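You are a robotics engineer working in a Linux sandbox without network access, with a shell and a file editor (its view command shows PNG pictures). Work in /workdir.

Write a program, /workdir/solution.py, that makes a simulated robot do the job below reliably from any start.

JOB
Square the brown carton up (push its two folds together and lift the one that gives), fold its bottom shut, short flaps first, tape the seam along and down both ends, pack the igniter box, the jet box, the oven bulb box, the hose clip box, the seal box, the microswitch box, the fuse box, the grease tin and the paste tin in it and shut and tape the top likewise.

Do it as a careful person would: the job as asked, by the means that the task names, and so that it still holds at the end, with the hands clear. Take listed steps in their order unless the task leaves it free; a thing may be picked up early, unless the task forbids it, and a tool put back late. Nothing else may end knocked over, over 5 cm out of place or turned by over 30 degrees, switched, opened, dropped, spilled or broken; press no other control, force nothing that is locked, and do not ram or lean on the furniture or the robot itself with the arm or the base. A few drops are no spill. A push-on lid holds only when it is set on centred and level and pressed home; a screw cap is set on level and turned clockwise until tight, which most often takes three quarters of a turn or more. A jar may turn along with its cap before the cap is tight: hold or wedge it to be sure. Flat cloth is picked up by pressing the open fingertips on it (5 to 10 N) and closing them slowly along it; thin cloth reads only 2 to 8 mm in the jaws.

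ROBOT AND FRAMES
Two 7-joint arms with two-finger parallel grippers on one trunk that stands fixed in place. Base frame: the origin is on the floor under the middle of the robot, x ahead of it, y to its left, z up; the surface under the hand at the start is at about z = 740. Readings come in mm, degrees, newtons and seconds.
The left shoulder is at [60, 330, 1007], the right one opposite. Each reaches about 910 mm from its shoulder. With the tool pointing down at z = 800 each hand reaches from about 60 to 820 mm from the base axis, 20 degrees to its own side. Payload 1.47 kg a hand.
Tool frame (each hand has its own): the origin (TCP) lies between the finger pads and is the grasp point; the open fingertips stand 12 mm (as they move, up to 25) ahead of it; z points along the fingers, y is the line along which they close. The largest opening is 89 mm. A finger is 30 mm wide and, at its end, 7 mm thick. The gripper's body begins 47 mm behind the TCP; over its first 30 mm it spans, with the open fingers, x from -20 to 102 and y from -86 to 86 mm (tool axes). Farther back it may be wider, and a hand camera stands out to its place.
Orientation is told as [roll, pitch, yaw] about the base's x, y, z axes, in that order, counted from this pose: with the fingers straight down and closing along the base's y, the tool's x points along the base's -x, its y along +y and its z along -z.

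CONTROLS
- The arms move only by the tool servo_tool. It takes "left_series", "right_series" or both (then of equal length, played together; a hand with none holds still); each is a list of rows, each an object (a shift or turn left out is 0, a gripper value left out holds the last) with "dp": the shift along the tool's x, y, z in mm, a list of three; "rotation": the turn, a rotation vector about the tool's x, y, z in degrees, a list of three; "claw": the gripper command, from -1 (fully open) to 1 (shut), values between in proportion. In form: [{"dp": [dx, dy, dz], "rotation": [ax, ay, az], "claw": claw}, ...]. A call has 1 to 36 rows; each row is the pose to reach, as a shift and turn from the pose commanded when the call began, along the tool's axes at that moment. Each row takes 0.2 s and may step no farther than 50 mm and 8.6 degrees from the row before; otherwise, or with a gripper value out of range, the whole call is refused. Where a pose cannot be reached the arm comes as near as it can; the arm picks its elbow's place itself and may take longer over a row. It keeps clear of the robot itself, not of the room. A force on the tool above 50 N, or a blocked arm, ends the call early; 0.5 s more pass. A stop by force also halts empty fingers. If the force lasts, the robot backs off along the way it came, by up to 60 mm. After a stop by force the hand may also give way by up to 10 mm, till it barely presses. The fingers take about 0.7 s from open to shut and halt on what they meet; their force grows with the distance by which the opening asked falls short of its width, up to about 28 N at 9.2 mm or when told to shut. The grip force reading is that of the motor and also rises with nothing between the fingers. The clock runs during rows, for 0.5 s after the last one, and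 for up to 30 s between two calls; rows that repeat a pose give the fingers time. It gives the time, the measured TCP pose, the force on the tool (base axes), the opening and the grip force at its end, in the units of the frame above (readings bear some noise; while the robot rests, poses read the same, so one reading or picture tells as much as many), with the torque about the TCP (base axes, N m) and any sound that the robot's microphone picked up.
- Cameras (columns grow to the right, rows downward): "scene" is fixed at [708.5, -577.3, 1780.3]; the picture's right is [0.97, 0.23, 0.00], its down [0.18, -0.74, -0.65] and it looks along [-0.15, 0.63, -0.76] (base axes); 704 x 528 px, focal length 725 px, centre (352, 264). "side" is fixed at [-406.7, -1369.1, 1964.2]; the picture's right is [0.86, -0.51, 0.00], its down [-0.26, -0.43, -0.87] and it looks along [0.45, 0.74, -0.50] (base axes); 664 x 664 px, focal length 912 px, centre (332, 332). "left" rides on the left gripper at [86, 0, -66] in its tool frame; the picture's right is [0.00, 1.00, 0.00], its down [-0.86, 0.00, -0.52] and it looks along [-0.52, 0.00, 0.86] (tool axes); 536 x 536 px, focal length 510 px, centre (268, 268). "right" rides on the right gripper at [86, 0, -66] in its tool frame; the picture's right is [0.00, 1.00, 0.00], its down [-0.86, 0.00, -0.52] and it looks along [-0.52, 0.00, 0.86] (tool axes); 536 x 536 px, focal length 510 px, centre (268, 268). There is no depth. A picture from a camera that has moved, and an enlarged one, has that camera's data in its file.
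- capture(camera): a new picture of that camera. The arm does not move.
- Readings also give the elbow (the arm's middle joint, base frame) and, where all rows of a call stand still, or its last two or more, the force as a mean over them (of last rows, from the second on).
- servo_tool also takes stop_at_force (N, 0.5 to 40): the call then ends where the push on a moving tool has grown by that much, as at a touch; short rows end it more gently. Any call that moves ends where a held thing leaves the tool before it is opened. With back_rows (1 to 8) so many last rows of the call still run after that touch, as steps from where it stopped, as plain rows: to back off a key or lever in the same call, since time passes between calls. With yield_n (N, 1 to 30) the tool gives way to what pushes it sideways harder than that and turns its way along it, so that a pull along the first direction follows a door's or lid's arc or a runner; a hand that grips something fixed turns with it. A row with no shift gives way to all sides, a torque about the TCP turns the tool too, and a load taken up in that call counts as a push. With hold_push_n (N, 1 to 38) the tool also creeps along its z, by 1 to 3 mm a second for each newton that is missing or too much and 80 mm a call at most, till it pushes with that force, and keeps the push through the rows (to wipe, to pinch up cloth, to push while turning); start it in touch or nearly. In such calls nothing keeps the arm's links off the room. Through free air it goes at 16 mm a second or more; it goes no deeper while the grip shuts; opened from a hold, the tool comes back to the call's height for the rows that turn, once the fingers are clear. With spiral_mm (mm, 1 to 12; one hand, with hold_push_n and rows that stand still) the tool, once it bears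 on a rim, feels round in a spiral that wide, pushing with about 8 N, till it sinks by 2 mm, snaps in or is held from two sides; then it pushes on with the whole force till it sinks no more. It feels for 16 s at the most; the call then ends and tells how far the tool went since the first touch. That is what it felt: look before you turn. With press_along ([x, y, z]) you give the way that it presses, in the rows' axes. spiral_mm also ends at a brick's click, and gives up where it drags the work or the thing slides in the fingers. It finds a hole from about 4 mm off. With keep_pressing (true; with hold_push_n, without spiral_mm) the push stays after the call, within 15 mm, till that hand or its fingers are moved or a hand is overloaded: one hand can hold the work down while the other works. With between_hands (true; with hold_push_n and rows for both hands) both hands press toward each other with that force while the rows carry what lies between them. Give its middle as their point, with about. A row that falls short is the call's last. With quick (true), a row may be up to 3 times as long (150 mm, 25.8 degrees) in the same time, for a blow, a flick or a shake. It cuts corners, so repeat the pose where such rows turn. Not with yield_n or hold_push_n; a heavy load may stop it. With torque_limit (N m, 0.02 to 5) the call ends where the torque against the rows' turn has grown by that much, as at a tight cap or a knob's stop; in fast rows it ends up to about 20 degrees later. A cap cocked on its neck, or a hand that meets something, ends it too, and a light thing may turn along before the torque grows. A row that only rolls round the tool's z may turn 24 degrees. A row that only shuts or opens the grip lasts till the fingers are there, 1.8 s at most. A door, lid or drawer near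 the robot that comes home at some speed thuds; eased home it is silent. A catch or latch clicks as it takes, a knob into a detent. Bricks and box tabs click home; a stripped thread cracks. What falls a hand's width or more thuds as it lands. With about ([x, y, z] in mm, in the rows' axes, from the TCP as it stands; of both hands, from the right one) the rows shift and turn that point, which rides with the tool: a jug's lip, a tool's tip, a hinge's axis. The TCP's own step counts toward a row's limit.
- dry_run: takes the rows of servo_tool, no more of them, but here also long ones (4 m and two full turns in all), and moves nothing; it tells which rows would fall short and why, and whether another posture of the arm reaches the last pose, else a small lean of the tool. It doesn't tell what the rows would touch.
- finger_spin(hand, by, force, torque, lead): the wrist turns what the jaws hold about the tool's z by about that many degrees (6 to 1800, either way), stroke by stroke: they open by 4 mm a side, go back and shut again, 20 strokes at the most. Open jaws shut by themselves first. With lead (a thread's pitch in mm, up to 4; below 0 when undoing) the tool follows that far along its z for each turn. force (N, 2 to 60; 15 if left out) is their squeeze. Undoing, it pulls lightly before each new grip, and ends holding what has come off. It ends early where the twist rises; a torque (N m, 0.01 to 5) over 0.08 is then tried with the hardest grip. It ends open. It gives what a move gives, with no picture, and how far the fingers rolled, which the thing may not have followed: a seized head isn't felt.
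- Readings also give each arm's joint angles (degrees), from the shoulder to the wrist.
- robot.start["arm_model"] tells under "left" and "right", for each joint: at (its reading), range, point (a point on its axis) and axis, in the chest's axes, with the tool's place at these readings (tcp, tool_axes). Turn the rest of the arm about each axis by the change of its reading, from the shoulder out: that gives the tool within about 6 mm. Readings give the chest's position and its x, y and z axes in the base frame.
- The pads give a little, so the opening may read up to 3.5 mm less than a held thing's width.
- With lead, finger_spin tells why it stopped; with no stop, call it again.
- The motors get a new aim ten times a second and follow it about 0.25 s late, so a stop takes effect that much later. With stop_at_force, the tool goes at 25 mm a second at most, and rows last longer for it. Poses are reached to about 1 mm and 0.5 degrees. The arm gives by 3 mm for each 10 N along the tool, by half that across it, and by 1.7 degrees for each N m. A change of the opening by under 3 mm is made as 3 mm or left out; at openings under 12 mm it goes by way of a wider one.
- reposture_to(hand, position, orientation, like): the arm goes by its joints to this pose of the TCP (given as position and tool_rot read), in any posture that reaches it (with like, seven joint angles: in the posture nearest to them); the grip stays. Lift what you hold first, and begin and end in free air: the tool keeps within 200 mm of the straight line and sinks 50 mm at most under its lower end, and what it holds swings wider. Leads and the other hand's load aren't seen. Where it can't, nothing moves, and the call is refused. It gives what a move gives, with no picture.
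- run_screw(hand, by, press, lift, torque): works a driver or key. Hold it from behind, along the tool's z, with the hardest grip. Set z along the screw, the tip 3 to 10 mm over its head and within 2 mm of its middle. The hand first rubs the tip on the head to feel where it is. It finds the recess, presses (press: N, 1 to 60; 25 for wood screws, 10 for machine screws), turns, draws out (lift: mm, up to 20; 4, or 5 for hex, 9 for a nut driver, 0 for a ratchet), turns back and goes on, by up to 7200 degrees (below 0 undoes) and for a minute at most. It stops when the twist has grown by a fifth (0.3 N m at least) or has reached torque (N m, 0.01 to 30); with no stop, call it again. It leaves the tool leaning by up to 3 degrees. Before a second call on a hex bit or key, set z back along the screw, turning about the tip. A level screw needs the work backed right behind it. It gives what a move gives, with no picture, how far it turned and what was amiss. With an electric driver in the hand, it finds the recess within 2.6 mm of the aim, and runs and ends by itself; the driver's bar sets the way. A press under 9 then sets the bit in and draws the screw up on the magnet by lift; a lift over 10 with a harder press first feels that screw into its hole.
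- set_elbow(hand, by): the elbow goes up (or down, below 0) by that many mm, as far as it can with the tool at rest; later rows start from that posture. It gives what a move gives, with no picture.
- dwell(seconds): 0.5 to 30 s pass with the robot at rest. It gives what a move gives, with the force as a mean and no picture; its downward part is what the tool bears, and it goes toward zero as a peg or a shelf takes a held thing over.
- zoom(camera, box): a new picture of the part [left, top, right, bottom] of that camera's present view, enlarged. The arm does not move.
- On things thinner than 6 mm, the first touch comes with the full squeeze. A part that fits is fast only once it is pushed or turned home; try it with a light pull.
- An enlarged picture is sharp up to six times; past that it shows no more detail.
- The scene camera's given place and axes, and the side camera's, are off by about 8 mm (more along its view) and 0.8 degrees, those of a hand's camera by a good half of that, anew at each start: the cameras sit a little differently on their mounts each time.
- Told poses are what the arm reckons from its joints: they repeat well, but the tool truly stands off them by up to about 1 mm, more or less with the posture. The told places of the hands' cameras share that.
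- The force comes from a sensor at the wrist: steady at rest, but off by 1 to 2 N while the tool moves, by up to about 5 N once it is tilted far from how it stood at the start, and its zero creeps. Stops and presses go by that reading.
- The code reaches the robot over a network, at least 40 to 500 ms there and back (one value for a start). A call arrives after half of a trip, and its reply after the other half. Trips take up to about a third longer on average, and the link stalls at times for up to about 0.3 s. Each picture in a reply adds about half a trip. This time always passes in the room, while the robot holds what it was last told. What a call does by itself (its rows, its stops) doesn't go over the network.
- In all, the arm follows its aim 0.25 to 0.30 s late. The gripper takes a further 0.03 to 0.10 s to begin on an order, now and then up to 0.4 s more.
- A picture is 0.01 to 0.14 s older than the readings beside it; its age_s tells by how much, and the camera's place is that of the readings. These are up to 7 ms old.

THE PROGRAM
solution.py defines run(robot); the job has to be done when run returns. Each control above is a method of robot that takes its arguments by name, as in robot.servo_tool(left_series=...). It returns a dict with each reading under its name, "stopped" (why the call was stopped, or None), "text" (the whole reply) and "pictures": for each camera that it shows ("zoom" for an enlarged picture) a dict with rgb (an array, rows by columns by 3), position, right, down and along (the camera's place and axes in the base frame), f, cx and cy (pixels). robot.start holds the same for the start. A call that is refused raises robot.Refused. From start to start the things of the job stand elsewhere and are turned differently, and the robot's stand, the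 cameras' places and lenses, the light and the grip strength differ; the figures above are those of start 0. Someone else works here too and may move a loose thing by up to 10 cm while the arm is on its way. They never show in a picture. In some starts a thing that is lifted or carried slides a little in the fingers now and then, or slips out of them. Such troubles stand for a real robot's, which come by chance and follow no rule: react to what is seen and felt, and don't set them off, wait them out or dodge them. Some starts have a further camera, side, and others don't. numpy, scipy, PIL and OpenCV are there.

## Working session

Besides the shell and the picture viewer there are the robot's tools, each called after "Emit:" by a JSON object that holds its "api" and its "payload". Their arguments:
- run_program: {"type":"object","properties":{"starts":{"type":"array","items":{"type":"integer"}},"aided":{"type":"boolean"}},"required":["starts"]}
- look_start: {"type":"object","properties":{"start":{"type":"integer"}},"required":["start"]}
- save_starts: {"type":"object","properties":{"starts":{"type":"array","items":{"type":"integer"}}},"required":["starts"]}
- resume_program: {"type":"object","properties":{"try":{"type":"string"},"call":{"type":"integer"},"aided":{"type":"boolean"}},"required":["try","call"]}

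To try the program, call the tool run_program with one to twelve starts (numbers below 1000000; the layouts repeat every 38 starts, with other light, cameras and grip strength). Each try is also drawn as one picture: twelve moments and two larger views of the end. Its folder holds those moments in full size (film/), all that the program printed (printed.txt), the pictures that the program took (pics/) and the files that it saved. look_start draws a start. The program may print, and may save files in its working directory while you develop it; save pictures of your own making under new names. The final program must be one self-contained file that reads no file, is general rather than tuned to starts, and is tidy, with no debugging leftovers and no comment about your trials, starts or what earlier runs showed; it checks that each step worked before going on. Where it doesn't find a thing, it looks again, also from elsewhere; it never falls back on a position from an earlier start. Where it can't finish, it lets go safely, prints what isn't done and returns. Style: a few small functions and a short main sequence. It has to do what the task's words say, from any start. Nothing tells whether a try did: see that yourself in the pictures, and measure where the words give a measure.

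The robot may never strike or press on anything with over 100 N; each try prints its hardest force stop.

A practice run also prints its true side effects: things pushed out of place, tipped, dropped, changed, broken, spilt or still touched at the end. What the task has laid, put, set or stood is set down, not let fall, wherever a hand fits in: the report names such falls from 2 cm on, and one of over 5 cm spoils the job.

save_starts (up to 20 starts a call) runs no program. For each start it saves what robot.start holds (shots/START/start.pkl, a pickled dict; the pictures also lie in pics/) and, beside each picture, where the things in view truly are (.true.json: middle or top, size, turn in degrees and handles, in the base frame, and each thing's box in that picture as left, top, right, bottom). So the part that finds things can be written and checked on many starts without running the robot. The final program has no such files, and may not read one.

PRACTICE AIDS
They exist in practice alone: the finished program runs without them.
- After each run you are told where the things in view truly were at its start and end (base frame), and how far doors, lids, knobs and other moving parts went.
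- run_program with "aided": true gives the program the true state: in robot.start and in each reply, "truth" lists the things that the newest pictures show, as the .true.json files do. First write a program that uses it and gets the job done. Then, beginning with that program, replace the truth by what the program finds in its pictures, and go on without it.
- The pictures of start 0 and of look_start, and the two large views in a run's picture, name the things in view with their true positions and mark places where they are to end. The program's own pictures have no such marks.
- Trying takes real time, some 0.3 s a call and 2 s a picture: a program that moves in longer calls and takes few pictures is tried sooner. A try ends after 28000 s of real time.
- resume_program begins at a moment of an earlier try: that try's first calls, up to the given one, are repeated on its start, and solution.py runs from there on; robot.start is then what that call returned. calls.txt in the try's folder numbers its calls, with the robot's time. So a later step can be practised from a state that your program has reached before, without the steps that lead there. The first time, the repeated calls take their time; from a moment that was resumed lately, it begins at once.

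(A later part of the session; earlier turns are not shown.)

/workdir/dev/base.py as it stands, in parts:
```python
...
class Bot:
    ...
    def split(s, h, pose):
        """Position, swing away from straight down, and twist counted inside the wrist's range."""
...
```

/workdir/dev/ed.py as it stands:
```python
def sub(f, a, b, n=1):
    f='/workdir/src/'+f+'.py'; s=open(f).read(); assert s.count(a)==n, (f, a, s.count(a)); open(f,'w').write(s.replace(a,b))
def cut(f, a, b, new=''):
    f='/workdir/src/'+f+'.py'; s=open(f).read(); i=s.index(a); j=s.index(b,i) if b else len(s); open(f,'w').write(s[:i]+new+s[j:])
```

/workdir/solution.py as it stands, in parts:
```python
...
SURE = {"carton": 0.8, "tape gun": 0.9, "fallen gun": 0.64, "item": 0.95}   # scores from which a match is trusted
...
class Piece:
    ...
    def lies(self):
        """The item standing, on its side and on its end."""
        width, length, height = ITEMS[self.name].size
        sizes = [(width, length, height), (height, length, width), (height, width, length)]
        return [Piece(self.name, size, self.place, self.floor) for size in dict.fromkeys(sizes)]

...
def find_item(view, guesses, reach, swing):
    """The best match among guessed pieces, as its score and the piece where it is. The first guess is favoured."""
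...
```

```bash
cd /workdir && grep -n "paste tin" runs/067_start23/log.txt | cut -c1-160 | head -30; echo; grep -n -B8 -A3 "TROUBLE something" runs/067_start27/log.txt | cut -c1-260 | head -30; echo;  grep -n -B4 -A6 "TROUBLE something" runs/067_start2/log.txt | cut -c1-200 | head -30
```

```text
115:paste tin side 60 lean 0 play 13 room 9
116:   see 41 paste tin  0.87 err 0.6 0.6 0.0
117:   see 41 paste tin ((32, 44, 44),) 0.88 err 7.0 10.5 0.0
118:#971 TROUBLE the paste tin is no longer where it was [738. 194. 890.] F 0,-0,-1 | 1,-0,-0 front_t=-61 (531, 159, 792, -5, 90)
120:  inside paste tin 0.29 [ 8. 21. 40.] 0.29
121:   see 43 paste tin  0.82 err -204.4 -111.4 0.0
122:  inside paste tin 0.49 [24. 25. 40.] 0.32
123:paste tin side 60 lean 0 play 13 room 9
124:   see 48 paste tin  0.88 err -0.9 -0.0 0.0
125:   see 48 paste tin ((32, 44, 44),) 0.91 err 7.1 11.6 0.0
126:#1022 TROUBLE the paste tin is no longer where it was [738. 195. 890.] F 0,0,-0 | 1,-0,-0 front_t=-61 (531, 159, 792, -5, 90)
128:  inside paste tin 0.27 [-28.  21.  40.] 0.27
129:  inside paste tin 0.49 [24. 25. 40.] 0.32
130:   see 51 paste tin ((32, 44, 44),) 0.69 err -246.0 -153.4 0.0
131:paste tin side 60 lean 0 play 13 room 10
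132:   see 55 paste tin  0.89 err -0.1 0.7 0.0
133:   see 55 paste tin ((32, 44, 44),) 0.90 err 7.8 10.7 0.0
134:#1074 TROUBLE the paste tin is no longer where it was [739. 194. 891.] F 0,0,-0 | 1,-0,-0 front_t=-61 (531, 159, 792, -5, 90)
136:  inside paste tin 0.29 [ 8. 21. 40.] 0.29
137:   see 57 paste tin  0.82 err -204.8 -111.6 0.0
138:  inside paste tin 0.51 [24. 25. 40.] 0.33
139:paste tin side 60 lean 0 play 13 room 10
140:   see 62 paste tin  0.88 err -0.7 -0.2 0.0
141:   see 62 paste tin  0.88 err -0.6 -0.3 0.0
152:  in paste tin [  8. -47.  40.] (10, -47) 6

1-mount left [ 0.6  2.3 -4.2  0.   0. ]
2-   see 4 carton  1.01 err -1.5 2.0 -0.2
3-   see 7 carton ((0, 0), (0, 0)) 1.00 err 1.6 -0.8 -0.4
4-   see 7 carton ((0, 0), (0, 0)) 0.99 err -0.9 0.5 -0.2
5-   see 8 carton ((0, 0), (0, 0)) 0.98 err -3.8 -0.1 -0.4
6-mount right [ 2.  -5.4 -5.7  0.   0. ]
7-   see 12 tape gun  1.11 err 3.1 0.0 -0.3
8-== stage 0 at 56.3
9:#74 TROUBLE something was in the hand's way F 0,0,-0 | -1,0,1 left_wall=2 right_wall=2 (469, 228, 742, -85, 0) stopped in row 4 (right hand): the force on the tool changed by as much as was asked; the commanded pose now lies on the row's line, as far along a
10-   see 13 carton ((0, 0), (0, 0)) 0.63 err -5.2 104.8 -1.5
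11-   see 13 carton ((0, 0), (0, 0)) 0.97 err 0.6 0.4 0.0
12-#106 at folds F -0,0,0 | -0,-0,1 left_wall=2 right_wall=2 (469, 228, 742, -85, 0)

86-   see 31 carton ((0, -61), (90, 90)) 1.16 err -1.0 1.0 0.1
87-   see 31 carton ((0, 0), (90, 90)) 0.96 err -1.0 -0.9 -0.2
88-igniter box side 0 lean 0 play 13 room 10
89-   see 32 fuse box  0.88 err -0.7 -0.4 1.3
90:#652 TROUBLE something was in the hand's way [597. 364. 794.] F -0,-1,0 | -0,-1,0 back_t=-61 front_t=-61 (494, 45, 792, -6, 90) stopped in row 7 (left hand): the force on the tool changed by as muc
91-   see 33 carton ((0, -61), (90, 90)) 1.18 err -0.7 1.3 0.1
92-  inside igniter box 0.0 [-95. -60.  40.] 0.0
93-  inside igniter box 0.0 [-95. -60.  40.] 0.0
94-   see 36 igniter box  0.82 err -5.2 6.4 18.5
95-   see 36 fuse box  0.83 err -164.1 43.3 -79.2
96-igniter box side 270 lean 0 play 13 room 10
```

```bash
cd /workdir && cat src/p5.py
```

```text
# ---------------------------------------------------------------- packing

TRANSIT = TABLE + 250

# An obstacle that stands on the table. It is rounded by radius, and leans away from the robot by slant mm a mm.
Solid = collections.namedtuple("Solid", "x y yaw half_x half_y height radius slant", defaults=(0, 0))


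class Piece:
    """An item as it lies: its width, length and height, its place, and the height on which it stands."""

    def __init__(self, name, size, place, floor=0):
        self.name, self.size, self.place, self.floor = name, size, vec(*place), floor
        self.round = "tin" in name and size == ITEMS[name].size
        self.rolling = "tin" in name and not self.round
        self.grip_height = size[2] - (26 if self.rolling else 14)

    def moved(self, place, floor=0):
        return Piece(self.name, self.size, place, floor)

    def lies(self):
        """The item standing, on its side and on its end."""
        width, length, height = ITEMS[self.name].size
        sizes = [(width, length, height), (height, length, width), (height, width, length)]
        return [Piece(self.name, size, self.place, self.floor) for size in dict.fromkeys(sizes)]

    def shape(self):
        width, length, height = self.size
        if self.round:
            prisms = [drum(0, width / 2, 21), drum(23 * Z, width / 2, height - 23)]
        elif self.rolling:
            prisms = [drum(-width / 2 * Z, length / 2, width)[..., ::-1] + height / 2 * Z]
        else:
            prisms = [slab(vec(-width / 2, -length / 2, 0), width * X, length * Y, height * Z)]
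        return [prism + self.floor * Z for prism in prisms]

    def solid(self):
        width, length, height = self.size
        radius = width / 2 * self.round
        return Solid(*self.place, width / 2 - radius, length / 2 - radius, self.floor + height, radius)


@functools.lru_cache
def hand_points(width):
    """Points all through a hand that is opened to width, in its tool frame."""
    half, end, knuckle = width / 2, tip(width), np.interp(width, [0, 44, 58, 89], [51, 71, 76, 86])
    finger = np.r_[block((-15, 15), (half, half + 7), (end - 9, end), 8),
                   block((-15, 15), (half, half + 13), (end - 40, end - 9), 8),
                   block((-15, 15), (half, knuckle), (-75, -45), 40)]
    return np.r_[finger, finger * (1, -1, 1), block((-38, 38), (-51, 51), (-330, -85), 40),
                 block((-58, 0), (-25, 25), (-125, -85), 60), block((0, 110), (-20, 20), (-103, -68), 40)]


def gaps(points, obstacles):
    """How far each point stays from the nearest obstacle."""
    x, y, yaw, half_x, half_y, height, radius, slant = np.array(obstacles).T[..., None]
    dx, dy, dz = points[:, 0] - x - slant * (points[:, 2] - TABLE), points[:, 1] - y, points[:, 2] - TABLE
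    u, v = abs(dx * cos(yaw) + dy * sin(yaw)) - half_x, abs(dy * cos(yaw) - dx * sin(yaw)) - half_y
    aside = np.hypot(u.clip(0), v.clip(0)) + np.maximum(u, v).clip(None, 0) - radius
    return np.maximum(aside, dz - height).min(0)


class Grasp:
    """The left hand round an item, with its camera turned by side from the item's width, and leaning toward it."""

    def __init__(self, piece, side, lean=0, play=13):
        self.side, self.lean, self.play = side, lean, play
        self.size = piece.size[side % 180 == 0]
        self.direct = lean == 0 and self.size == piece.size[1]
        camera = heading(piece.place[2] + side)
        self.pose = placed(put((piece.grip_height + abs(lean) / 8) * Z, piece.place),
                           axes(camera * sin(lean) - Z * cos(lean), camera), tip(self.size) * Z)

    def on(self, piece):
        return Grasp(piece, self.side, self.lean, self.play)

    def room(self, obstacles):
        """How far the hand stays from all obstacles, up to 10 mm; far below 0 where the arm cannot take the pose."""
        twisted, outward = swing_twist("left", self.pose)
        distance = np.linalg.norm((self.pose[0] - SHOULDER["left"])[:2])
        straight_wrist = self.pose[1][:, 2] @ heading(outward) > sin(distance / 9 - 35)
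        if stretch("left", shifted(self.pose, 40 * Z)) > REACH or abs(twisted[6] - outward) > 140 or straight_wrist:
            return -1000
        return min(10, gaps(self.pose[0] + hand_points(self.size + self.play) @ self.pose[1].T, obstacles).min())


def best_grasp(piece, obstacles):
    """The roomiest grasp, by preference one that is upright and on the item's length, as the carton needs it."""
    grasps = [Grasp(piece, side, lean, play) for side in range(0, 360, 30 if piece.round else 90)
              for lean in range(-24, 45, 4) for play in (13, 8)]
    return max(grasps, key=lambda g: min(g.room(obstacles), 6) + 3 * g.direct + g.play / 2.5 - abs(g.lean) / 20)


def free_place(piece, grasp, obstacles, ground):
    """Where an item held in an awkward grasp can be set down and taken anew; ground outlines safe table."""
    spots = block((300, 800), (-100, 600), (TABLE, TABLE), 20)[::2]
    spots = spots[[cv2.pointPolygonTest(ground, spot[:2], True) > 12 for spot in spots]]
    best = -np.inf, piece
    appeal = gaps(spots, obstacles).clip(None, 75) - np.linalg.norm(spots[:, :2] - (580, piece.place[1]), axis=1) / 10
    for spot in spots[np.argsort(-appeal)][:120]:
        for yaw in piece.place[2] + np.array(sorted(range(-180, 180, 30), key=abs)):
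            there = piece.moved((*spot[:2], yaw))
            if abs(np.cross(unit(spot - SHOULDER["left"]), grasp.on(there).pose[1][:, 2])[2]) > 0.3:
                continue    # a lean to the side would twist the arm
            room = min(grasp.on(there).room(obstacles), max(Grasp(there, side).room(obstacles) for side in (0, 180)),
                       gaps(spot[None], obstacles)[0] - 36)
            if room >= 10:
                return there
            best = max(best, (room, there), key=lambda pair: pair[0])
    say("poor free place", best[0])  #D
    return best[1]


def slot_pose(box, piece):
    """The left hand's pose that stands an item, placed in the carton's frame, there; tilted to clear the rim."""
    (a, c, _), length = piece.place, piece.size[1]
    camera, roll, pitch = -box.c if c > 20 else box.c, 0.28 * a, 9 * (abs(c) < 20 and piece.floor < 20)
    rotation = turned(box.c, -roll) @ axes(camera * sin(pitch) - Z * cos(pitch), camera)
    return placed(box.at(a, c, piece.floor + length / 2 * sin(abs(roll)) + pitch / 3), rotation,
                  (tip(length) + piece.grip_height) * Z)


def free_slot(piece, packed):
    """The item in its slot, in the carton's frame. Where something lies in the slot, another is chosen."""
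    (width, length, height), own = piece.size, ITEMS[piece.name].slot
    solids = [Solid(0, 0, 0, LONG, WIDE, 2 * CARD)] + [other.solid() for other in packed]
    sole, best = block((-length / 2, length / 2), (-width / 2, width / 2), (TABLE, TABLE), 6), (np.inf,)
    for a, c in [own, *itertools.product(range(-48, 49, 6), (-47, -40, -33, -12, -6, 0, 6, 12, 33, 40, 47))]:
        heights = np.max([solid.height * (gaps(sole + (a, c, 0), [solid]) < 1) for solid in solids], 0)
        there, top = piece.moved((a, c, 90), heights.max()), heights.max() + height
        firm = cv2.pointPolygonTest(cv2.convexHull(np.float32(sole[heights > there.floor - 5, :2])), (0, 0), True)
        pose = slot_pose(Carton(np.zeros(3), FLAT), there)
        room = gaps(pose[0] + hand_points(length) @ pose[1].T, solids).min()
        cost = (np.hypot(a - own[0], c - own[1]) / 10 + there.floor / 5 + 4 * max(0, 5 - firm) + 2 * max(0, -room)
                + 10 * max(0, top - 80))
        if cost < best[0] - 3:
            best = cost, there
    if tuple(best[1].place[:2]) != own: say("  other slot", piece.name, best[1].place[:2], round(best[1].floor), round(best[0]))  #D
    return best[1]


def way_over(start, goal, box, obstacles):
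    """The stations from one pose of the left hand to another. The way is low, and enters the carton from its left."""
    def over(point, rotation, height):
        return above(dict(left=(point * (1, 1, 0), rotation)), start[0][2] + height)

    loaded = np.r_[hand_points(44), block((-35, 35), (-35, 35), (0, start[0][2] - TABLE), 70)]
    gate, rest = over(*goal, 70), [dict(left=goal)]
    if box.covers(goal[0]):
        a = (goal[0] - box.at(0, 0, 0)) @ box.a
        gate, rest[:0] = over(box.at(a, -250, 0), goal[1], 70), [over(box.at(a, -190, 0), goal[1], 168), over(*goal, 168)]
    for detour in ([], *([over(box.at(a, -250, 0), start[1], 70)] for a in (-100, -230))):
        way = [over(*start, 70), *detour, gate]
        if all(gaps(p + loaded @ r.T, obstacles).min() > 0 for p, r in route(way[0], way[1:], 30, 10)["left"]):
            return way + rest
    say("  high way")  #D
    return [over(*start, 215), over(*goal, 215), dict(left=goal)]


def pick_up(bot, grasp):
    bot.move(dict(left=shifted(grasp.pose, 32 * Z)), step=20, widths=dict(left=grasp.size + grasp.play))
    bot.approach(dict(left=grasp.pose), newtons=6)
    bot.grip("left", grasp.size - 5)
    log(bot, f"picked {bot.opening('left')} {bot.last['left_grasp_force']}")  #D
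    if abs(bot.opening("left") - grasp.size) > 2.5:
        bot.grip("left", grasp.size + grasp.play)
        raise Trouble("the fingers did not close on the item")
    bot.carrying = "left"
    bot.move(dict(left=shifted(grasp.pose, 40 * Z)), step=12)


def lower(bot, stations):
    """Carries an item through the stations and down till it stands; tells how far above the last one that is."""
    goal = stations[-1]["left"]
    drop(bot, stations)  #D
    bot.move(*stations[:-1], dict(left=shifted(goal, 60 * Z)), step=22)
    bot.move(dict(left=shifted(goal, -4 * Z)), step=5, stop_at_force=3)
    log(bot, f"  down {bot.pose('left')[0][2] - goal[0][2]:.0f} {bot.opening('left')}")  #D
    return bot.pose("left")[0][2] - goal[0][2]


def release(bot, opening):
    bot.carrying = None
    bot.grip("left", opening)
    bot.move(dict(left=shifted(bot.aim["left"], 45 * Z)), step=20)


def find_item(view, guesses, reach, swing):
    """The best match among guessed pieces, as its score and the piece where it is. The first guess is favoured."""
    found = []
    for guess in guesses:
        match = view.find(guess.shape(), ITEMS[guess.name].colour, guess.place, reach, swing * (not guess.round))
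        found.append((match.score - 0.06 * bool(found), guess.moved(match.place, guess.floor)))
    best = max(found, key=lambda pair: pair[0])
    judge(best[1].name, Match(best[0], best[1].place), None if best[1].size == ITEMS[best[1].name].size else (0, best[1].size))  #D
    return best


def find_inside(bot, box, name, packed):
    """The item where it has fallen into the carton, in the carton's frame, and whether that is sure; or None."""
    spots, focus, shares = block((-95, 95), (-60, 60), (40, 40), 4), LENS + 360 * SIGHT, []
    for twist in (-60, 110):
        rotation = turned(Z, bearing(box.at(0, 0, 0) - SHOULDER["left"]) + twist) @ axes(X * sin(20) - Z * cos(20), X)
        bot.fly(dict(left=eased("left", placed(box.at(0, 0, 30), rotation, focus), focus)), widths=dict(left=89))
        view = bot.look("left")
        patches = cv2.GaussianBlur(view.coloured(ITEMS[name].colour), (0, 0), 12)
        shares.append(view.sample(patches[None], 0, view.project(put(spots, box.place)), 0))
        say("  inside", name, shares[-1].max().round(2), spots[shares[-1].argmax()].round(), np.mean(shares, 0).max().round(2))  #D
        spot = spots[np.mean(shares, 0).argmax()] * (1, 1, 0)
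        floor = max([2 * CARD] + [other.solid().height for other in packed if gaps(spot + TABLE * Z[None], [other.solid()]) < 0])
        score, seen = find_item(view, Piece(name, ITEMS[name].size, (*put(spot, box.place)[:2], 0), floor).lies(), 30, 90)
        if shares[-1].max() > 0.5 and score > SURE["item"]:
            return seen.moved((seen.place - box.place) @ turned(Z, box.place[2]), floor), True
    return Piece(name, (50, 50, 48), spot, floor) if np.mean(shares, 0).max() > 0.45 else None, False   # it leans on something


def find_board(picture, flat):
    """The light board that leans back behind the carton."""
    view = View(picture, np.zeros(5))
    points = block(flat.place[0] + vec(150, 360), flat.place[1] + vec(-120, 140), (TABLE, TABLE), 3)[::2]
    light = view.sample(view.rgb.min(2)[None], 0, view.project(points), 0).reshape(-1, len(np.unique(points[:, 0])))
    light = np.median(light, 0)
    foot = points[int(np.argmax(light > (light.min() + light.max()) / 2)), 0]
    return Solid(foot + 290, flat.place[1] - 200, 0, 300, 405, 280, slant=0.55)


def carton_solids(box):
    body, flaps = Solid(*box.place, HALF_LONG + 5, HALF_WIDE + 5, 182), Solid(*box.place, HALF_LONG + 5, 150, 150)
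    return [body, flaps] if box.form.upper == SPREAD else [body]


class Packer:
    """Knows where each item is: among the pieces on the table, or among those packed, in the carton's frame."""

    def __init__(self, bot, box, flat, board):
        self.bot, self.flat, self.pieces, self.packed = bot, flat, {}, []
        self.bounds, self.spread = [board], carton_solids(box.with_flaps(SPREAD))
        self.survey(box)
        corners = [flat.at(a, c, 0)[:2] for a in (-126, 126) for c in (-185, 0)]
        self.ground = cv2.convexHull(np.float32(corners + [piece.place[:2] for piece in self.pieces.values()]))
        self.bounds += [Solid(500, max(465, self.ground[..., 1].max() + 72) + 500, 0, 900, 500, 900),   # the wall
                        Solid(self.ground[..., 0].min() - 580, 0, 0, 500, 900, 1)]                      # beyond the table

    def waiting(self):
        return [name for name in ITEMS if all(piece.name != name for piece in self.packed)]

    def missing(self):
        return [name for name in self.waiting() if name not in self.pieces]

    def survey(self, box):
        """Looks over the table round the carton till no item is missing."""
        for distance, twist, lies, doubt in ((430, -70, 1, 0), (400, -120, 3, 0), (480, -25, 3, 0.05)):
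            for forward, leftward in ((-60, 300), (200, 300), (200, 90), (-130, 120), (320, 280), (20, 140)):
                if not self.missing():
                    return
                guess = vec(np.clip(self.flat.place[0] + forward, 430, 800), min(400, self.flat.place[1] + leftward), 0)
                view = watch(self.bot, "left", put(15 * Z, guess), distance, twist)
                view.barred = self.bounds + carton_solids(box)[:1]
                found = [find_item(view, Piece(name, ITEMS[name].size, guess).lies()[:lies], 170, 90) for name in self.missing()]
                for score, piece in sorted(found, key=lambda pair: -pair[0]):
                    in_view = np.linalg.norm(view.project(put(15 * Z, piece.place)) - view.centre) < 225
                    alone = all(np.hypot(*(piece.place - other.place)[:2]) > 25 for other in self.pieces.values())
                    if score > SURE["item"] - doubt and in_view and alone:
                        self.pieces[piece.name] = piece

    def look_closer(self, name):
        """Measures an item and its neighbours from above it; tells whether it lies as was thought."""
        view, before = self.bot.look("left"), self.pieces[name]
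        view.barred = self.bounds
        for other in list(self.pieces.values()):
            if other is not before and np.hypot(*(other.place - before.place)[:2]) < 90:
                score, seen = find_item(view, [other], 6, 5)
                self.pieces[other.name] = seen if score > SURE["item"] else other
        score, seen = find_item(view, [before], 10, 10)
        if score < SURE["item"]:
            score, seen = find_item(view, before.lies(), 90, 90)
        self.pieces[name], change = seen, seen.place - before.place
        same = seen.size == before.size and np.hypot(*change[:2]) < 12 and abs(wrap(change[2], 180)) < 12
        if score < SURE["item"] - 0.2 * same:
            raise Trouble(f"the {name} is no longer where it was")
        return same

    def stuck(self, box):
        """Looks for the missing items; returns those that spread flaps hide or keep the hand from."""
        if self.missing() and self.missing()[0] == self.waiting()[0]:
            inside, sure = find_inside(self.bot, box, self.missing()[0], self.packed)
            if inside and not sure:
                self.survey(box)
            if inside and inside.name in self.missing():
                self.packed.append(inside)
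        self.survey(box)
        near = [piece for piece in self.pieces.values() if gaps(put(0 * Z, piece.place)[None], self.spread) < 100]
        return self.missing() + [piece.name for piece in near if best_grasp(piece, self.spread).room(self.spread) < 0]

    def move(self, box, name):
        """Takes an item to its slot, or to a free place if it cannot go straight in."""
        bot, piece = self.bot, self.pieces[name]
        obstacles = carton_solids(box) + self.bounds + [other.solid() for other in self.pieces.values() if other is not piece]
        grasp = best_grasp(piece, obstacles)
        say(name, "side", grasp.side, "lean", grasp.lean, "play", grasp.play, "room %.0f" % grasp.room(obstacles))  #D
        inward = grasp.direct and box.form.upper == SPREAD
        there = free_slot(piece, self.packed) if inward else free_place(piece, grasp, obstacles + self.spread, self.ground)
        goal = slot_pose(box, there) if inward else grasp.on(there).pose
        bot.fly(above(dict(left=grasp.pose), TRANSIT), dict(left=grasp.pose), *way_over(grasp.pose, goal, box, obstacles),
                widths=dict(left=grasp.size + grasp.play))
        bot.move(above(dict(left=grasp.pose), TABLE + 150))
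        if self.look_closer(name):
            grasp = grasp.on(self.pieces.pop(name))
            stations = way_over(grasp.pose, goal, box, obstacles)
            pick_up(bot, grasp)
            short = lower(bot, stations)
            if inward and short > 12:   # something lies in the slot: the item goes back
                self.packed.append(Piece("", (*piece.size[:2], there.floor + short), there.place))
                lower(bot, [*stations[-2::-1], dict(left=grasp.pose)])
                release(bot, grasp.size + grasp.play)
                raise Trouble(f"the {name} did not go into its slot")
            release(bot, grasp.size + (5 if inward else grasp.play))
            if inward:
                self.packed.append(there)
            else:
                self.pieces[name] = there
        bot.lift("left", height=TRANSIT)
```

```bash
cd /workdir && grep -n "^SURE" src/*.py; sed -n 30,44p runs/067_start27/calls.txt | cut -c1-230; cat src/p3.py
```

```text
src/p2.py:88:SURE = {"carton": 0.8, "tape gun": 0.9, "fallen gun": 0.64, "item": 0.95}   # scores from which a match is trusted
30 40.2 s capture
31 43.4 s reposture_to
32 44.8 s reposture_to
33 46.5 s servo_tool
34 46.5 s capture
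35 49.0 s reposture_to
36 49.9 s servo_tool
37 50.0 s capture
38 51.9 s reposture_to
39 52.8 s servo_tool
40 52.8 s capture
41 55.4 s reposture_to
42 56.3 s servo_tool
43 56.3 s capture
44 60.8 s reposture_to

# ---------------------------------------------------------------- the carton

class Carton:
    """The carton in some form and place. In its frame a runs toward the robot and c across to the right."""

    def __init__(self, place, form):
        self.place, self.form = place, form
        self.a, self.c = heading(place[2]), heading(place[2] + 90)
        self.top = BOTTOM_UP if form.lower == OPEN else UPRIGHT
        self.middle = HALF_LONG if form.stand == "on end" else self.top - HIGH / 2 - CARD / 2

    def at(self, a, c, height):
        return put(vec(a, c, height), self.place)

    def covers(self, point):
        offset = vec(*(point - self.place)[:2], 0)
        return abs(offset @ self.a) < HALF_LONG and abs(offset @ self.c) < HALF_WIDE

    def with_flaps(self, upper):
        return Carton(self.place, self.form._replace(upper=upper))


def find_carton(bot, *guesses, doubt=0):
    """Which of the guessed cartons is there, and where exactly. The first has to match better by doubt."""
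    for twist, distance in ((100, 450), (40, 500), (-70, 520), (100, 600)):
        view = watch(bot, "left", guesses[0].at(0, 0, guesses[0].middle + 30), distance, twist)
        matches = [view.find(carton_shape(guess.form), TAN, guess.place, 120, 24) for guess in guesses]
        for match, guess in zip(matches, guesses): judge("carton", match, guess.form)  #D
        best = int(np.argmax([match.score - doubt * (match is matches[0]) for match in matches]))
        if CHEAT: return cheat(bot, guesses[0], matches[0])  #D
        if matches[best].score > SURE["carton"]:
            return Carton(matches[best].place, guesses[best].form)
    raise Trouble("the carton was not found in the form that it should have")


def attempt(bot, box, goal, step, *details):
    """Does a step that should make the carton into goal, and looks what has become of it."""
    doubt = 0
    try:
        step(bot, box, goal, *details)
    except Trouble as trouble:
        print(f"{step.__name__}: {trouble}")
        log(bot, f"TROUBLE {trouble}")  #D
        bot.back_off()
        doubt = 1 if step is fold_short_flaps else 0.1      # to fold these twice does no harm
    bot.park("right")
    return find_carton(bot, goal, box, doubt=doubt)


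def work(bot, box, goal, step, *details):
    """Attempts a step till the carton has the goal's form."""
    for _ in range(3):
        box = attempt(bot, box, goal, step, *details)
        if box.form == goal.form:
            return box
    raise Trouble("the carton did not take the form that it should have")


def square_up(bot, flat, _):
    """Pushes the folds together till the carton opens, bends it past square and stands it on a short wall."""
    def folds(left, right, left_tilt, right_tilt, depth):
        corner = vec(-15, 0, tip(36) - depth)
        return dict(left=placed(left, leaning(flat.c, left_tilt), corner),
                    right=placed(right, leaning(-flat.c, right_tilt), corner))

    def level(gap, height, tilt=0):
        return folds(flat.at(0, -gap / 2, height), flat.at(0, gap / 2, height), tilt, tilt, 0)

    def bent(foot, long_slope, short_slope, left_tilt, right_tilt):
        left = flat.at(0, foot - LONG * cos(long_slope), 5 + LONG * sin(long_slope))
        right = flat.at(0, foot + WIDE * cos(short_slope), 5 + WIDE * sin(short_slope))
        squeeze = 3 * unit(right - left)
        return folds(left + squeeze, right - squeeze, left_tilt, right_tilt, 14)

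    bot.fly(above(level(290, 0), TABLE + 250), level(382, 3, -8), level(305, 100), bent(-100, 75, 53, 10, 30),
            bent(-65, 82, 7, 15, 18), widths=dict(left=36, right=36))
    bot.move(level(290, 64))
    bot.move(level(290, 18, -8), level(386, 18, -8), level(382, 18, -8), step=6)    # this makes room for the fingers
    bot.approach(level(382, 3, -8))
    log(bot, "at folds")  #D
    bot.move(level(368, 2, -6), level(353, 2), level(353, 79), level(305, 102), step=6)
    log(bot, "popped")  #D
    bot.move(level(305, 88), step=4)        # the carton meets the table, and the fingers slide farther down the folds
    log(bot, "sunk")  #D
    bot.move(bent(0, 35, 55, 0, 0), bent(-45, 55, 60, 10, 15), bent(-100, 75, 53, 10, 30), step=10)
    bot.wait(8)
    log(bot, "bent")  #D
    bot.move(bent(-75, 88, 38, 10, 30), step=8)
    log(bot, "38")  #D
    bot.move(bent(-65, 88, 20, 15, 28), step=8)
    log(bot, "20")  #D
    bot.move(bent(-65, 82, 7, 15, 18), step=8)
    log(bot, "stood")  #D
    bot.move(dict(left=shifted(bot.aim["left"], -45 * flat.c - 12 * Z), right=shifted(bot.aim["right"], 45 * flat.c)), step=3)
    log(bot, "off")  #D
    bot.lift(*HANDS)


def clasp(point, across, roll, gap):
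    """Both hands' poses with the fingertips on the long walls, rolled about the line between them."""
    down, corner = turned(across, roll) @ -Z, vec(-15, 0, tip(72))
    return {hand: placed(point - (HALF_WIDE + gap) * inward, leaning(inward, 31, down), corner)
            for hand, inward in (("left", across), ("right", -across))}


def tumble(bot, start, end, a, up, least):
    """Lifts the carton between the hands, rolls it a quarter turn away from the robot and sets it down.

    a and up tell where the hands take it, from the middle of its walls; they begin rolled by least or more."""
    first, last = start.at(a, 0, start.middle + up), end.at(-up, 0, end.middle + a)
    top = [vec(*point[:2], TABLE + 210) for point in (first, last)]
    roll = next((roll for roll in range(least, 75, 2) if all(
        stretch(hand, pose) < REACH for hand, pose in clasp(top[1], end.c, roll - 90, 30).items())), 75)
    beside, clear = clasp(first, start.c, roll, 30), clasp(last, end.c, roll - 90, 18)
    path = [clasp(top[0] + k * (top[1] - top[0]), unit(start.c + k * (end.c - start.c)), roll - 90 * k, -6)
            for k in np.linspace(0, 1, 19)]
    bot.fly(above(beside), beside, clasp(first, start.c, roll, -6), *path, clear, above(clear), widths=dict(left=72, right=72))
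    bot.approach(beside)
    bot.move(clasp(first, start.c, roll, -6), step=5)
    log(bot, f"clasped {roll}")  #D
    bot.move(*path, clasp(last + 15 * Z, end.c, roll - 90, -6), step=15)
    log(bot, "rolled")  #D
    bot.move(clasp(last, end.c, roll - 90, -6), step=4)
    log(bot, "down")  #D
    bot.move(clear, step=6)
    bot.lift(*HANDS)


def shift(bot, start, end):
    """Takes the carton between the hands and sets it down a little aside."""
    def both(box, gap, up=0):
        return clasp(box.at(0, 0, box.middle + 25 + up), box.c, 15, gap)

    bot.fly(above(both(start, 30)), both(start, 30), both(end, 18), widths=dict(left=72, right=72))
    bot.approach(both(start, 30))
    bot.move(both(start, -6), both(start, -6, 6), both(end, -6, 6), step=5, turn=3)
    log(bot, "shifted")  #D
    bot.move(both(end, -6), both(end, 18), step=5)
    bot.lift(*HANDS)


def fold_short_flaps(bot, box, _):
    """Folds both short flaps in at once: so far past level that they spring back to level, or till they meet an item."""
    hinge, reach, past = LONG / 2 + CARD / 2, 50, 62
    rotations = {"left": axes(box.c * sin(8) - Z * cos(8), turned(Z, 20) @ box.a),     # the wrists lean apart
                 "right": axes(-box.c * sin(8) - Z * cos(8), -box.a)}

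    def both(a, height):
        return {hand: eased(hand, placed(box.at(end * a, 0, box.top - 4 + height), rotations[hand], tip(0) * Z))
                for hand, end in (("left", 1), ("right", -1))}

    arc = [both(hinge + 17 - reach * sin(angle), reach * cos(angle)) for angle in (-15, 0, 20, 40, 60)]
    deep = both(hinge - 15 - reach * cos(past), -reach * sin(past))
    bot.fly(above(arc[0], TABLE + box.top + 125), arc[0], deep, widths=dict(left=0, right=0))
    bot.approach(arc[0])
    bot.move(*arc[1:], both(70, 4), step=6)
    bot.move(both(70, -30), deep, step=5, stop_at_force=8 if box.form.lower == SHUT else 35)
    bot.wait(6)
    log(bot, "short")  #D
    bot.move(both(70, 30), both(110, 100), step=10)
    bot.lift(*HANDS)
    log(bot, "short rest")  #D


def fold_long_flaps(bot, box, goal):
    """Folds both long flaps inward, so far that they spring back to the goal's angle."""
    def both(angle, away=0):
        poses = {}
        for hand, outward in (("left", -box.c), ("right", box.c)):
            flap, rotation = Z * cos(angle) - outward * sin(angle), leaning(-outward, 30)
            point = 50 * flap if angle > -30 else FLAP * flap + 20 * rotation[:, 2]     # a low flap rides on the shank
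            point = box.at(0, 0, box.top - CARD / 2) + (HALF_WIDE - CARD / 2 + away) * outward + point
            poses[hand] = placed(point + 2 * (outward * cos(angle) + Z * sin(angle)), rotation, vec(-15, 0, tip(0)))
        return poses

    angles = np.linspace(box.form.upper[1] - 17, 20 + 1.35 * goal.form.upper[1], 10)
    stroke = [both(angles[0], 20 if angles[0] < -30 else 5), *map(both, angles)]
    high = above(stroke[0], TABLE + box.top + 125)
    bot.fly(high, stroke[0], stroke[-1], widths=dict(left=0, right=0))
    if box.form.lower == SHUT and goal.form.upper == HALF_SHUT:
        tuck(bot, box, [dict(left=poses["left"]) for poses in stroke[:9]])
        bot.move(dict(right=high["right"]), widths=dict(right=0))
        for poses in stroke[:9]:
            poses["left"] = bot.aim["left"]
    bot.approach(stroke[0])
    bot.move(*stroke[1:], step=6)
    bot.wait(4)
    log(bot, "long")  #D
    if goal.form.upper == HALF_SHUT and min(bot.force(hand)[2] for hand in HANDS) < 5:
        raise Trouble("the long flaps are not under the fingers")
    bot.lift(*HANDS)
    log(bot, "long rest")  #D


def tuck(bot, box, stroke):
    """Holds the short flaps down, which items may have kept high, while the left hand folds its flap over their edges."""
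    high, low = (dict(right=eased("right", placed(box.at(0, 30, box.top + height), axes(-Z, box.c), tip(89) * Z)))
                 for height in (125, -32))
    bot.move(high, step=25, widths=dict(right=89))
    bot.move(low, step=5, stop_at_force=9)
    log(bot, "holding")  #D
    bot.approach(stroke[0])
    bot.move(*stroke[1:], step=6)
    log(bot, "tucked")  #D
    bot.move(high, step=15)
    log(bot, "tuck rest")  #D


def spread_long_flaps(bot, box, _):
    """Bends both long flaps outward, so that a hand fits into the carton."""
    def both(out, height):
        return {hand: eased(hand, placed(box.at(0, side * (WIDE / 2 + out), UPRIGHT + height),
                                         leaning(-side * box.c, 15), tip(0) * Z))
                for hand, side in (("left", -1), ("right", 1))}

    bot.fly(above(both(-30, 110)), both(42, -14), widths=dict(left=0, right=0))
    bot.move(both(-30, 110))
    bot.approach(both(-30, 52))
    bot.move(both(-5, 50), both(15, 40), both(32, 22), both(42, 0), both(42, -14), step=6)
    bot.wait(5)
    log(bot, "spread")  #D
    bot.move(both(42, 0), both(30, 30), both(10, 100), step=10)
    bot.lift(*HANDS)
    log(bot, "spread rest")  #D
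```

```bash
cd /workdir/dev && python3 - <<'E'
from ed import *
sub('p5','''        score, seen = find_item(view, [before], 10, 10)
        if score < SURE["item"]:
            score, seen = find_item(view, before.lies(), 90, 90)
''','''        score, seen = find_item(view, [before], 10, 10)
        if score < SURE["item"]:
            elsewhere = find_item(view, before.lies(), 90, 90)
            score, seen = elsewhere if elsewhere[0] > score + 0.06 else (score, seen)
''')
E
cd /workdir && cat > f.sh <<'E'
#!/bin/bash
# final build: no dev lines
cd /workdir/src
python3 - <<'P'
import re
out=[]
for n in range(1,7):
    for l in open(f'p{n}.py').read().split('\n')[:-1]:
        if l.rstrip().endswith('#D'): continue
        if '  #F' in l: l=l.split('  #F',1)[1]
        out.append(l)
open('../solution.py','w').write('\n'.join(out)+'\n')
P
cd .. && python3 -m py_compile solution.py && wc solution.py && awk 'length>130' solution.py | wc -l
E
chmod +x f.sh && ./f.sh && sed -n '1,/^# -.*\(seeing\|vision\|pictures\|camera\)/p' solution.py | head -420
```

```text
 1501  9802 77265 solution.py
6
"""Square a flat carton up, shut and tape its bottom, pack nine things in it, shut and tape its top."""
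import collections
import contextlib
import functools
import itertools

import cv2
import numpy as np
from scipy.ndimage import gaussian_filter1d, map_coordinates
from scipy.optimize import least_squares
from scipy.spatial.transform import Rotation as Rot

X, Y, Z = np.eye(3)
TABLE = 740.0
CLEAR = TABLE + 305                     # a hand this high passes over everything
DOWN = np.diag([-1.0, 1.0, -1.0])       # the tool's axes at roll = pitch = yaw = 0
HANDS = ("left", "right")
SHOULDER = {"left": np.array([60.0, 330, 1007]), "right": np.array([60.0, -330, 1007])}
WRIST, WRIST_OFFSET = 247.0, 76.0       # from the TCP back to the wrist, and from there aside to the forearm
REACH = 632.0                           # from the shoulder to the forearm's end, with the elbow still bent


class Trouble(Exception):
    """A step did not work."""


class Slipped(Trouble):
    """What a hand carried has left it."""


# ---------------------------------------------------------------- geometry

def vec(*values):
    return np.array(values, float)


def unit(v):
    return np.asarray(v, float) / np.linalg.norm(v)


def cos(degrees):
    return np.cos(np.radians(degrees))


def sin(degrees):
    return np.sin(np.radians(degrees))


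def turned(axis, degrees):
    return Rot.from_rotvec(unit(axis) * degrees, degrees=True).as_matrix()


def heading(degrees):
    return vec(cos(degrees), sin(degrees), 0)


def bearing(v):
    return np.degrees(np.arctan2(v[1], v[0]))


def wrap(angle, period=360):
    return (angle + period / 2) % period - period / 2


def block(xs, ys, zs, spacing):
    spans = [np.linspace(*span, int(np.ptp(span) / spacing) + 2) for span in (xs, ys, zs)]
    return np.stack(np.meshgrid(*spans), -1).reshape(-1, 3)


def axes(z, x):
    """Tool axes with the fingers along z and the camera on the side x."""
    z = unit(z)
    x = unit(x - z * (x @ z))
    return np.c_[x, np.cross(z, x), z]


def leaning(inward, tilt, down=-Z):
    """Tool axes with the fingers tilted toward inward and the camera on the outer side."""
    return axes(down * cos(tilt) + inward * sin(tilt), -inward)


def tip(width):
    """How far the fingertips stand ahead of the TCP at an opening."""
    return np.interp(width, [0, 30, 44, 58, 75, 89], [24.5, 24.3, 23, 21, 17, 12])


def placed(point, rotation, local):
    """The pose that brings a point of the tool to a point of the room."""
    return point - rotation @ local, rotation


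def shifted(pose, by):
    return pose[0] + by, pose[1]


def apart(one, other):
    """How far two poses differ, in mm plus five for each degree."""
    return np.linalg.norm(one[0] - other[0]) + 5 * np.degrees(Rot.from_matrix(one[1].T @ other[1]).magnitude())


def stretch(hand, pose):
    """How far the arm has to stretch for a pose."""
    arm = pose[0] - WRIST * pose[1][:, 2] - SHOULDER[hand]
    return np.hypot(arm @ pose[1][:, 2], np.linalg.norm(np.cross(arm, pose[1][:, 2])) - WRIST_OFFSET)


def eased(hand, pose, pivot=tip(0) * Z):
    """The pose, tilted about a point of the tool toward the shoulder as far as the arm's reach needs."""
    point = pose[0] + pose[1] @ pivot
    axis = np.cross(pose[1] @ (pivot + WRIST * Z), point - SHOULDER[hand])
    for tilt in range(60):
        tilted = placed(point, turned(axis, tilt) @ pose[1], pivot)
        if stretch(hand, tilted) < REACH:
            break
    return tilted


def above(poses, height=CLEAR):
    return {hand: eased(hand, (vec(*p[:2], max(height, p[2])), r)) for hand, (p, r) in poses.items()}


def swing_twist(hand, pose):
    """A pose as position, swing away from straight down and twist of the wrist from its middle."""
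    position, rotation = pose
    axis = np.cross(-Z, rotation[:, 2])
    swing = axis / max(np.linalg.norm(axis), 1e-9) * np.arccos(np.clip(-rotation[2, 2], -1, 1))
    camera = bearing(Rot.from_rotvec(-swing).apply(rotation[:, 0]))
    outward = bearing(position - WRIST * rotation[:, 2] - SHOULDER[hand])
    return np.r_[position, np.degrees(swing), outward + wrap(camera - outward)], outward


def straight(hand, start, goal, seventh=0):
    """Both ends of a straight move, with the twist counted so that the last joint (now at seventh) stays in range."""
    (a, outward), (b, _) = swing_twist(hand, start), swing_twist(hand, goal)
    twist = seventh * (1 if hand == "left" else -1)
    if min(abs(twist), abs(a[6] - outward)) > 130:
        a[6] = outward + twist + wrap(a[6] - outward - twist)
    if apart((0, start[1]), (0, goal[1])) < 80:
        b[6] = a[6] + wrap(b[6] - a[6])
    return a, b


def route(start, goals, step, turn, seventh=None):
    """Lists of poses, by hand, that lead straight through the goals at step mm and turn degrees a row."""
    paths = {hand: [] for hand in goals[0]}
    for goal in goals:
        ends = {hand: straight(hand, start[hand], goal[hand], seventh[hand] if seventh else 0) for hand in paths}
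        count = max(max(np.linalg.norm((b - a)[:3]) / step, (np.linalg.norm((b - a)[3:6]) + abs(b[6] - a[6])) / turn)
                    for a, b in ends.values())
        for hand, (a, b) in ends.items():
            paths[hand] += [(v[:3], Rot.from_rotvec(v[3:6], degrees=True).as_matrix() @ turned(Z, v[6] + 180) @ DOWN)
                            for v in np.linspace(a, b, int(count) + 2)[1:]]
        start, seventh = goal, None
    return paths


# ---------------------------------------------------------------- motion

class Arm:
    """An arm's kinematics, to foresee the postures through which its controller will take it."""

    def __init__(self, hand, model, chest):
        self.hand, self.side = hand, 1 if hand == "left" else -1
        self.at, self.limits, self.axes = (np.array(model[key]) for key in ("at", "range", "axis"))
        self.points = np.array([*model["point"], model["tcp"]]) + chest
        self.tool = Rot.from_matrix(np.array(model["tool_axes"]).T).as_matrix()

    def chain(self, joints):
        """A point on each joint's axis and last the TCP, the joints' axes, and the tool's axes."""
        frames = [np.eye(3)]
        for turn in Rot.from_rotvec(self.axes * (joints - self.at)[:, None], degrees=True).as_matrix():
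            frames.append(frames[-1] @ turn)
        links = np.einsum("kij,kj->ki", frames[1:], np.diff(self.points, axis=0))
        return (np.cumsum([self.points[0], *links], axis=0), np.einsum("kij,kj->ki", frames[1:], self.axes),
                frames[-1] @ self.tool)

    def reach(self, joints, pose, rounds=6):
        """The joint angles that the least motion leads to, and by how many mm they miss the pose."""
        for _ in range(rounds):
            points, shafts, tool = self.chain(joints)
            error = np.r_[(pose[0] - points[7]) / 300, Rot.from_matrix(pose[1] @ tool.T).as_rotvec()]
            if np.linalg.norm(error) < 0.002:
                break
            rates = np.c_[np.cross(shafts, points[7] - points[:7]) / 300, shafts]
            change = np.degrees(rates @ np.linalg.solve(rates.T @ rates + 0.0003 * np.eye(6), error))
            joints = joints + change * min(1, 20 / abs(change).max())
        return joints, 300 * np.linalg.norm(error)

    def strain(self, joints, up=0 * Z):
        """Grows as a joint nears its stop, the elbow folds up, sinks or sticks out, or the tool's direction up tips over."""
        points, _, tool = self.chain(joints)
        out = points[3, 1] - 345 if self.hand == "left" else (-470 - points[3, 1]) / 2
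        margin = np.minimum(joints - self.limits[:, 0], self.limits[:, 1] - joints).min()
        return max(0, 4 * (12 - margin), 10 * (joints[3] - 168), out, (1120 - points[3, 2]) / 2, -30 - 150 * (tool @ up)[2])

    def way(self, now, goal, step):
        """Postures that lead from now to goal without the hand sinking. A wrist that turns over is held straight."""
        stages, lowest = [now, goal], min(self.chain(joints)[0][7, 2] for joints in (now, goal)) - 10
        if abs(now[4] - goal[4]) > 100:
            stages[1:1] = [np.r_[joints[:5], 10, joints[6]] for joints in stages]
        for first, last in zip(stages, stages[1:]):
            for joints in np.linspace(first, last, int((abs(last - first) / (1, 1, 1, 1, 1, 1, 3)).max() / step) + 2)[1:]:
                while self.chain(joints)[0][7, 2] < lowest and joints[3] > 60:
                    joints[3] -= 4
                yield joints

    def strains(self, first, path):
        """The strains along a path. It is run several times with a jitter, for a straight wrist may turn either way."""
        noise = np.random.default_rng(0)
        for jitter in (0, 1, 1, 1):
            joints, straightest = first, 90
            for pose in path:
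                before, (joints, miss) = joints, self.reach(joints + noise.normal(0, jitter, 7), pose)
                straightest = min(straightest, joints[5])
                yield max(5 * (miss - 1), self.strain(joints), (abs(joints - before).max() - 15) / 2)
            if straightest > 25:
                return

    def posture(self, now, path, up):
        """The posture at the path's first pose from which the arm follows the rest with the least strain."""
        twisted, outward = swing_twist(self.hand, path[0])
        best = np.inf, now
        for (fifth, sixth), inward in itertools.product([(0, 60), (0, -30), (110, 40), (-110, 40)], [0, 25, -25, 50, -50, 75]):
            seed = vec(inward - self.side * outward, 20, -inward, 100, fifth, sixth,
                       wrap(self.side * (twisted[6] - outward) - fifth))
            first = self.reach(seed, path[0], 30)[0]
            cost, twist = 0, (abs(first[2]) + abs(first[4])) / 20
            for strain in itertools.chain((self.strain(joints, up) for joints in self.way(now, first, 20)),
                                          self.strains(first, path)):
                cost = max(cost, strain + twist)
                if cost > best[0]:
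                    break
            best = min(best, (cost, first), key=lambda pair: pair[0])
            if best[0] < 4:
                break
        return best[1]


class Bot:
    """Keeps track of both hands' commanded poses and moves them in the base frame."""

    def __init__(self, robot):
        self.robot, self.heard, self.width, self.carrying = robot, "", {}, None
        self.last = robot.start
        self.arms = {hand: Arm(hand, self.last["arm_model"][hand], self.last["chest position"]) for hand in HANDS}
        self.aim, self.gains = {hand: self.pose(hand) for hand in HANDS}, dict.fromkeys(HANDS, 1)
        self.mounts = {hand: np.zeros(5) for hand in HANDS}

    def pose(self, hand):
        rotation = Rot.from_euler("xyz", self.last[hand + "_tool_rot"], degrees=True).as_matrix()
        return vec(*self.last[hand + "_position"]), rotation @ DOWN

    def joints(self, hand):
        return vec(*self.last[hand + "_joint angles"])

    def force(self, hand):
        return vec(*self.last[hand + "_wrist_force"])

    def opening(self, hand):
        return self.last[hand + "_grip_width"]

    def note(self, reply):
        self.last = reply
        self.heard += " ".join(line for line in reply["text"].splitlines() if "heard" in line)

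    def wait(self, seconds):
        self.note(self.robot.dwell(seconds=seconds))

    def look(self, hand):
        reply = self.robot.capture(camera=hand)
        return View(reply["pictures"][hand], self.mounts[hand], self.gains[hand])

    def rows(self, hand, path):
        position, rotation = self.aim[hand]
        claw = {"claw": float(np.clip(1 - self.width[hand] / 44.5, -1, 1))} if hand in self.width else {}
        return [dict(dp=(rotation.T @ (p - position)).tolist(),
                     rotation=Rot.from_matrix(rotation.T @ r).as_rotvec(degrees=True).tolist(), **claw)
                for p, r in path]

    def play(self, paths, **options):
        """Plays equally long lists of poses. Returns at a touch that was asked for; other stops raise Trouble."""
        first, count = 0, len(next(iter(paths.values())))
        while first < count:
            part = {hand: path[first:first + 36] for hand, path in paths.items()}
            resting = {hand: self.pose(hand) for hand in HANDS if hand not in part}
            self.note(self.robot.servo_tool(**{hand + "_series": self.rows(hand, part[hand]) for hand in part}, **options))
            stopped = self.last["stopped"]
            for hand in resting if stopped else ():     # a stop also takes the push out of a resting hand
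                paths, self.aim[hand] = {**paths, hand: [self.aim[hand]] * count}, resting[hand]
            for hand, path in part.items():
                miss = np.linalg.norm(self.pose(hand)[0] - path[-1][0]) * (hand + " hand out of reach" in self.last["text"])
                self.aim[hand] = self.pose(hand) if stopped or miss > 3 else path[-1]
                stopped = stopped or (miss > 9 and f"the {hand} hand could not reach its goal")
            if not stopped:
                first += 36
            elif "as was asked" in stopped:
                return
            else:
                self.stop(stopped)
                first += int(np.argmin([sum(apart(self.aim[hand], part[hand][row]) for hand in part)
                                        for row in range(min(36, count - first))]))

    def stop(self, reason):
        """Raises what a stop means. It means nothing if empty fingers merely left what they had pressed on."""
        if "left the tool" not in reason:
            raise Trouble(reason)
        if self.carrying and self.last[self.carrying + "_grasp_force"] < 3 or f"{self.carrying} hand" in reason:
            self.carrying = None
            raise Slipped(reason)

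    def move(self, *goals, step=40, turn=7, widths=None, **options):
        """Goes straight through the goals, each a dict of poses by hand, at step mm and turn degrees a row."""
        self.width.update(widths or {})
        self.play(route(self.aim, goals, step, turn, {hand: self.joints(hand)[6] for hand in HANDS}), **options)

    def approach(self, *goals, newtons=8, **options):
        """A move on which nothing should be in the way."""
        self.move(*goals, step=5, stop_at_force=newtons, **options)
        if self.last["stopped"]:
            raise Trouble("something was in the hand's way")

    def grip(self, hand, width):
        self.width[hand] = width
        self.play({hand: [self.aim[hand]] * 3})

    def lift(self, *hands, height=CLEAR):
        self.move(above({hand: self.aim[hand] for hand in hands}, height), step=25)

    def press(self, hand, toward, newtons, unloaded, give):
        """Moves the hand along toward till it pushes that hard; returns how far it went. give is in mm a newton."""
        total = 0.0
        for _ in range(6):
            missing = newtons + (self.force(hand) - unloaded) @ toward
            if abs(missing) < 0.1 * newtons:
                return total
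            total += give * missing
            self.move({hand: shifted(self.aim[hand], give * missing * toward)}, step=3)
        if abs(newtons + (self.force(hand) - unloaded) @ toward) > 0.4 * newtons:
            raise Trouble(f"the {hand} hand did not meet the carton")
        return total

    def fly(self, goal, *later, widths=None):
        """Goes by the joints from one high pose to another, into a posture that suits the later goals too."""
        for hand, path in route(goal, (goal, *later), 25, 5).items():
            arm, now = self.arms[hand], self.joints(hand)
            up = GUN_GRIP[2] * (self.carrying == hand == "right")
            for joints in arm.way(now, arm.posture(now, path, up), 45):
                self.reposture(hand, joints)
        self.move(goal, widths=widths)

    def reposture(self, hand, joints, splits=3):
        """Takes the arm to a posture; where the robot finds no way there, by way of one in between."""
        points, _, tool = self.arms[hand].chain(joints)
        orientation = Rot.from_matrix(tool @ DOWN).as_euler("xyz", degrees=True)
        try:
            self.note(self.robot.reposture_to(hand=hand, position=points[7].tolist(), orientation=orientation.tolist(),
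                                              like=joints.tolist()))
        except self.robot.Refused as refusal:
            for goal in ((self.joints(hand) + joints) / 2, joints) if splits else ():
                self.reposture(hand, goal, splits - 1)
            return
        self.aim[hand] = points[7], tool
        if self.last["stopped"]:
            self.aim = {hand: self.pose(hand) for hand in HANDS}
            self.stop(self.last["stopped"])

    def let_go(self):
        """Sets down what a hand carries, right where it is, and backs off."""
        hand, self.carrying = self.carrying, None
        if hand:
            with contextlib.suppress(Trouble):
                self.move({hand: shifted(self.aim[hand], (TABLE - self.aim[hand][0][2]) * Z)}, step=5, stop_at_force=4)
                self.grip(hand, self.opening(hand) + 8)
        self.back_off()

    def back_off(self):
        """Draws both hands back along their fingers and lifts them, as far as they will go."""
        low = {hand: shifted(pose, -40 * pose[1][:, 2]) for hand, pose in self.aim.items() if pose[0][2] < CLEAR}
        with contextlib.suppress(Trouble):
            self.move(low or self.aim, step=10)
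        for hand in HANDS:
            with contextlib.suppress(Trouble):
                self.lift(hand)

    def park(self, *hands):
        """Lifts the hands and takes them aside."""
        with contextlib.suppress(Trouble):
            self.lift(*hands)
        self.fly({hand: (vec(450, 300 if hand == "left" else -330, CLEAR + 40), axes(-Z, X)) for hand in hands})

# ---------------------------------------------------------------- the things of the job

# A colour is a list of ranges of hue, saturation and brightness.
TAN, ORANGE = [(28, 40, 0.4, 0.8, 0.1, 1)], [(14, 36, 0.6, 1, 0.42, 1)]
TINTED_TAN, CARD_RGB = [(22, 46, 0.27, 0.62, 0.35, 1)], vec(0.62, 0.488, 0.339)    # before and after the white balance
RED = [(-12, 13, 0.5, 1, 0.2, 1), (-12, 9, 0.28, 1, 0.55, 1)]
BLACK = [(-20, 340, 0, 0.33, 0, 0.25), (-20, 340, 0, 0.2, 0, 0.37)]

# Width, length and height, the slot in the carton as a and c, and the colour.
Item = collections.namedtuple("Item", "size slot colour")
ITEMS = {
    "igniter box": Item((40, 55, 36), (23, -46), [(200, 240, 0.18, 1, 0.1, 1)]),
    "jet box": Item((36, 50, 28), (-48, 48), [(37, 60, 0.5, 1, 0.3, 1), (38, 60, 0.24, 1, 0.72, 1)]),
    "oven bulb box": Item((34, 56, 34), (25, 48), [(25, 70, 0, 0.23, 0.45, 1)]),
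    "hose clip box": Item((42, 52, 32), (30, 2), [(75, 143, 0.11, 1, 0.1, 1)]),
    "seal box": Item((38, 48, 26), (-52, -46), [(15, 29, 0.58, 1, 0.35, 1), (15, 28, 0.28, 1, 0.68, 1)]),
    "microswitch box": Item((36, 54, 30), (-45, 2), [(250, 335, 0.08, 1, 0.3, 1), (250, 335, 0.18, 1, 0.1, 1)]),
    "fuse box": Item((36, 46, 24), (10, 47), [(143, 198, 0.16, 1, 0.1, 1)]),
    "grease tin": Item((44, 44, 32), (-7, -1), RED),
    "paste tin": Item((44, 44, 32), (10, -47), BLACK),
}

LONG, WIDE, HIGH, FLAP, CARD = 220.0, 150.0, 101.0, 75.0, 3.6   # between the creases; the card's thickness
HALF_LONG, HALF_WIDE = LONG / 2 + CARD, WIDE / 2 + CARD         # outside
TAPE = 48.0
BOTTOM_UP, UPRIGHT = FLAP + HIGH + 2.8, HIGH + CARD             # height of the shut face over the table

# A form of the carton: which way it stands, and the angles of the short and long flaps above and below.
Form = collections.namedtuple("Form", "stand upper lower")
OPEN, SPREAD, HALF_SHUT, SHUT = (0, 0), (0, -61), (90, 46), (90, 90)
```

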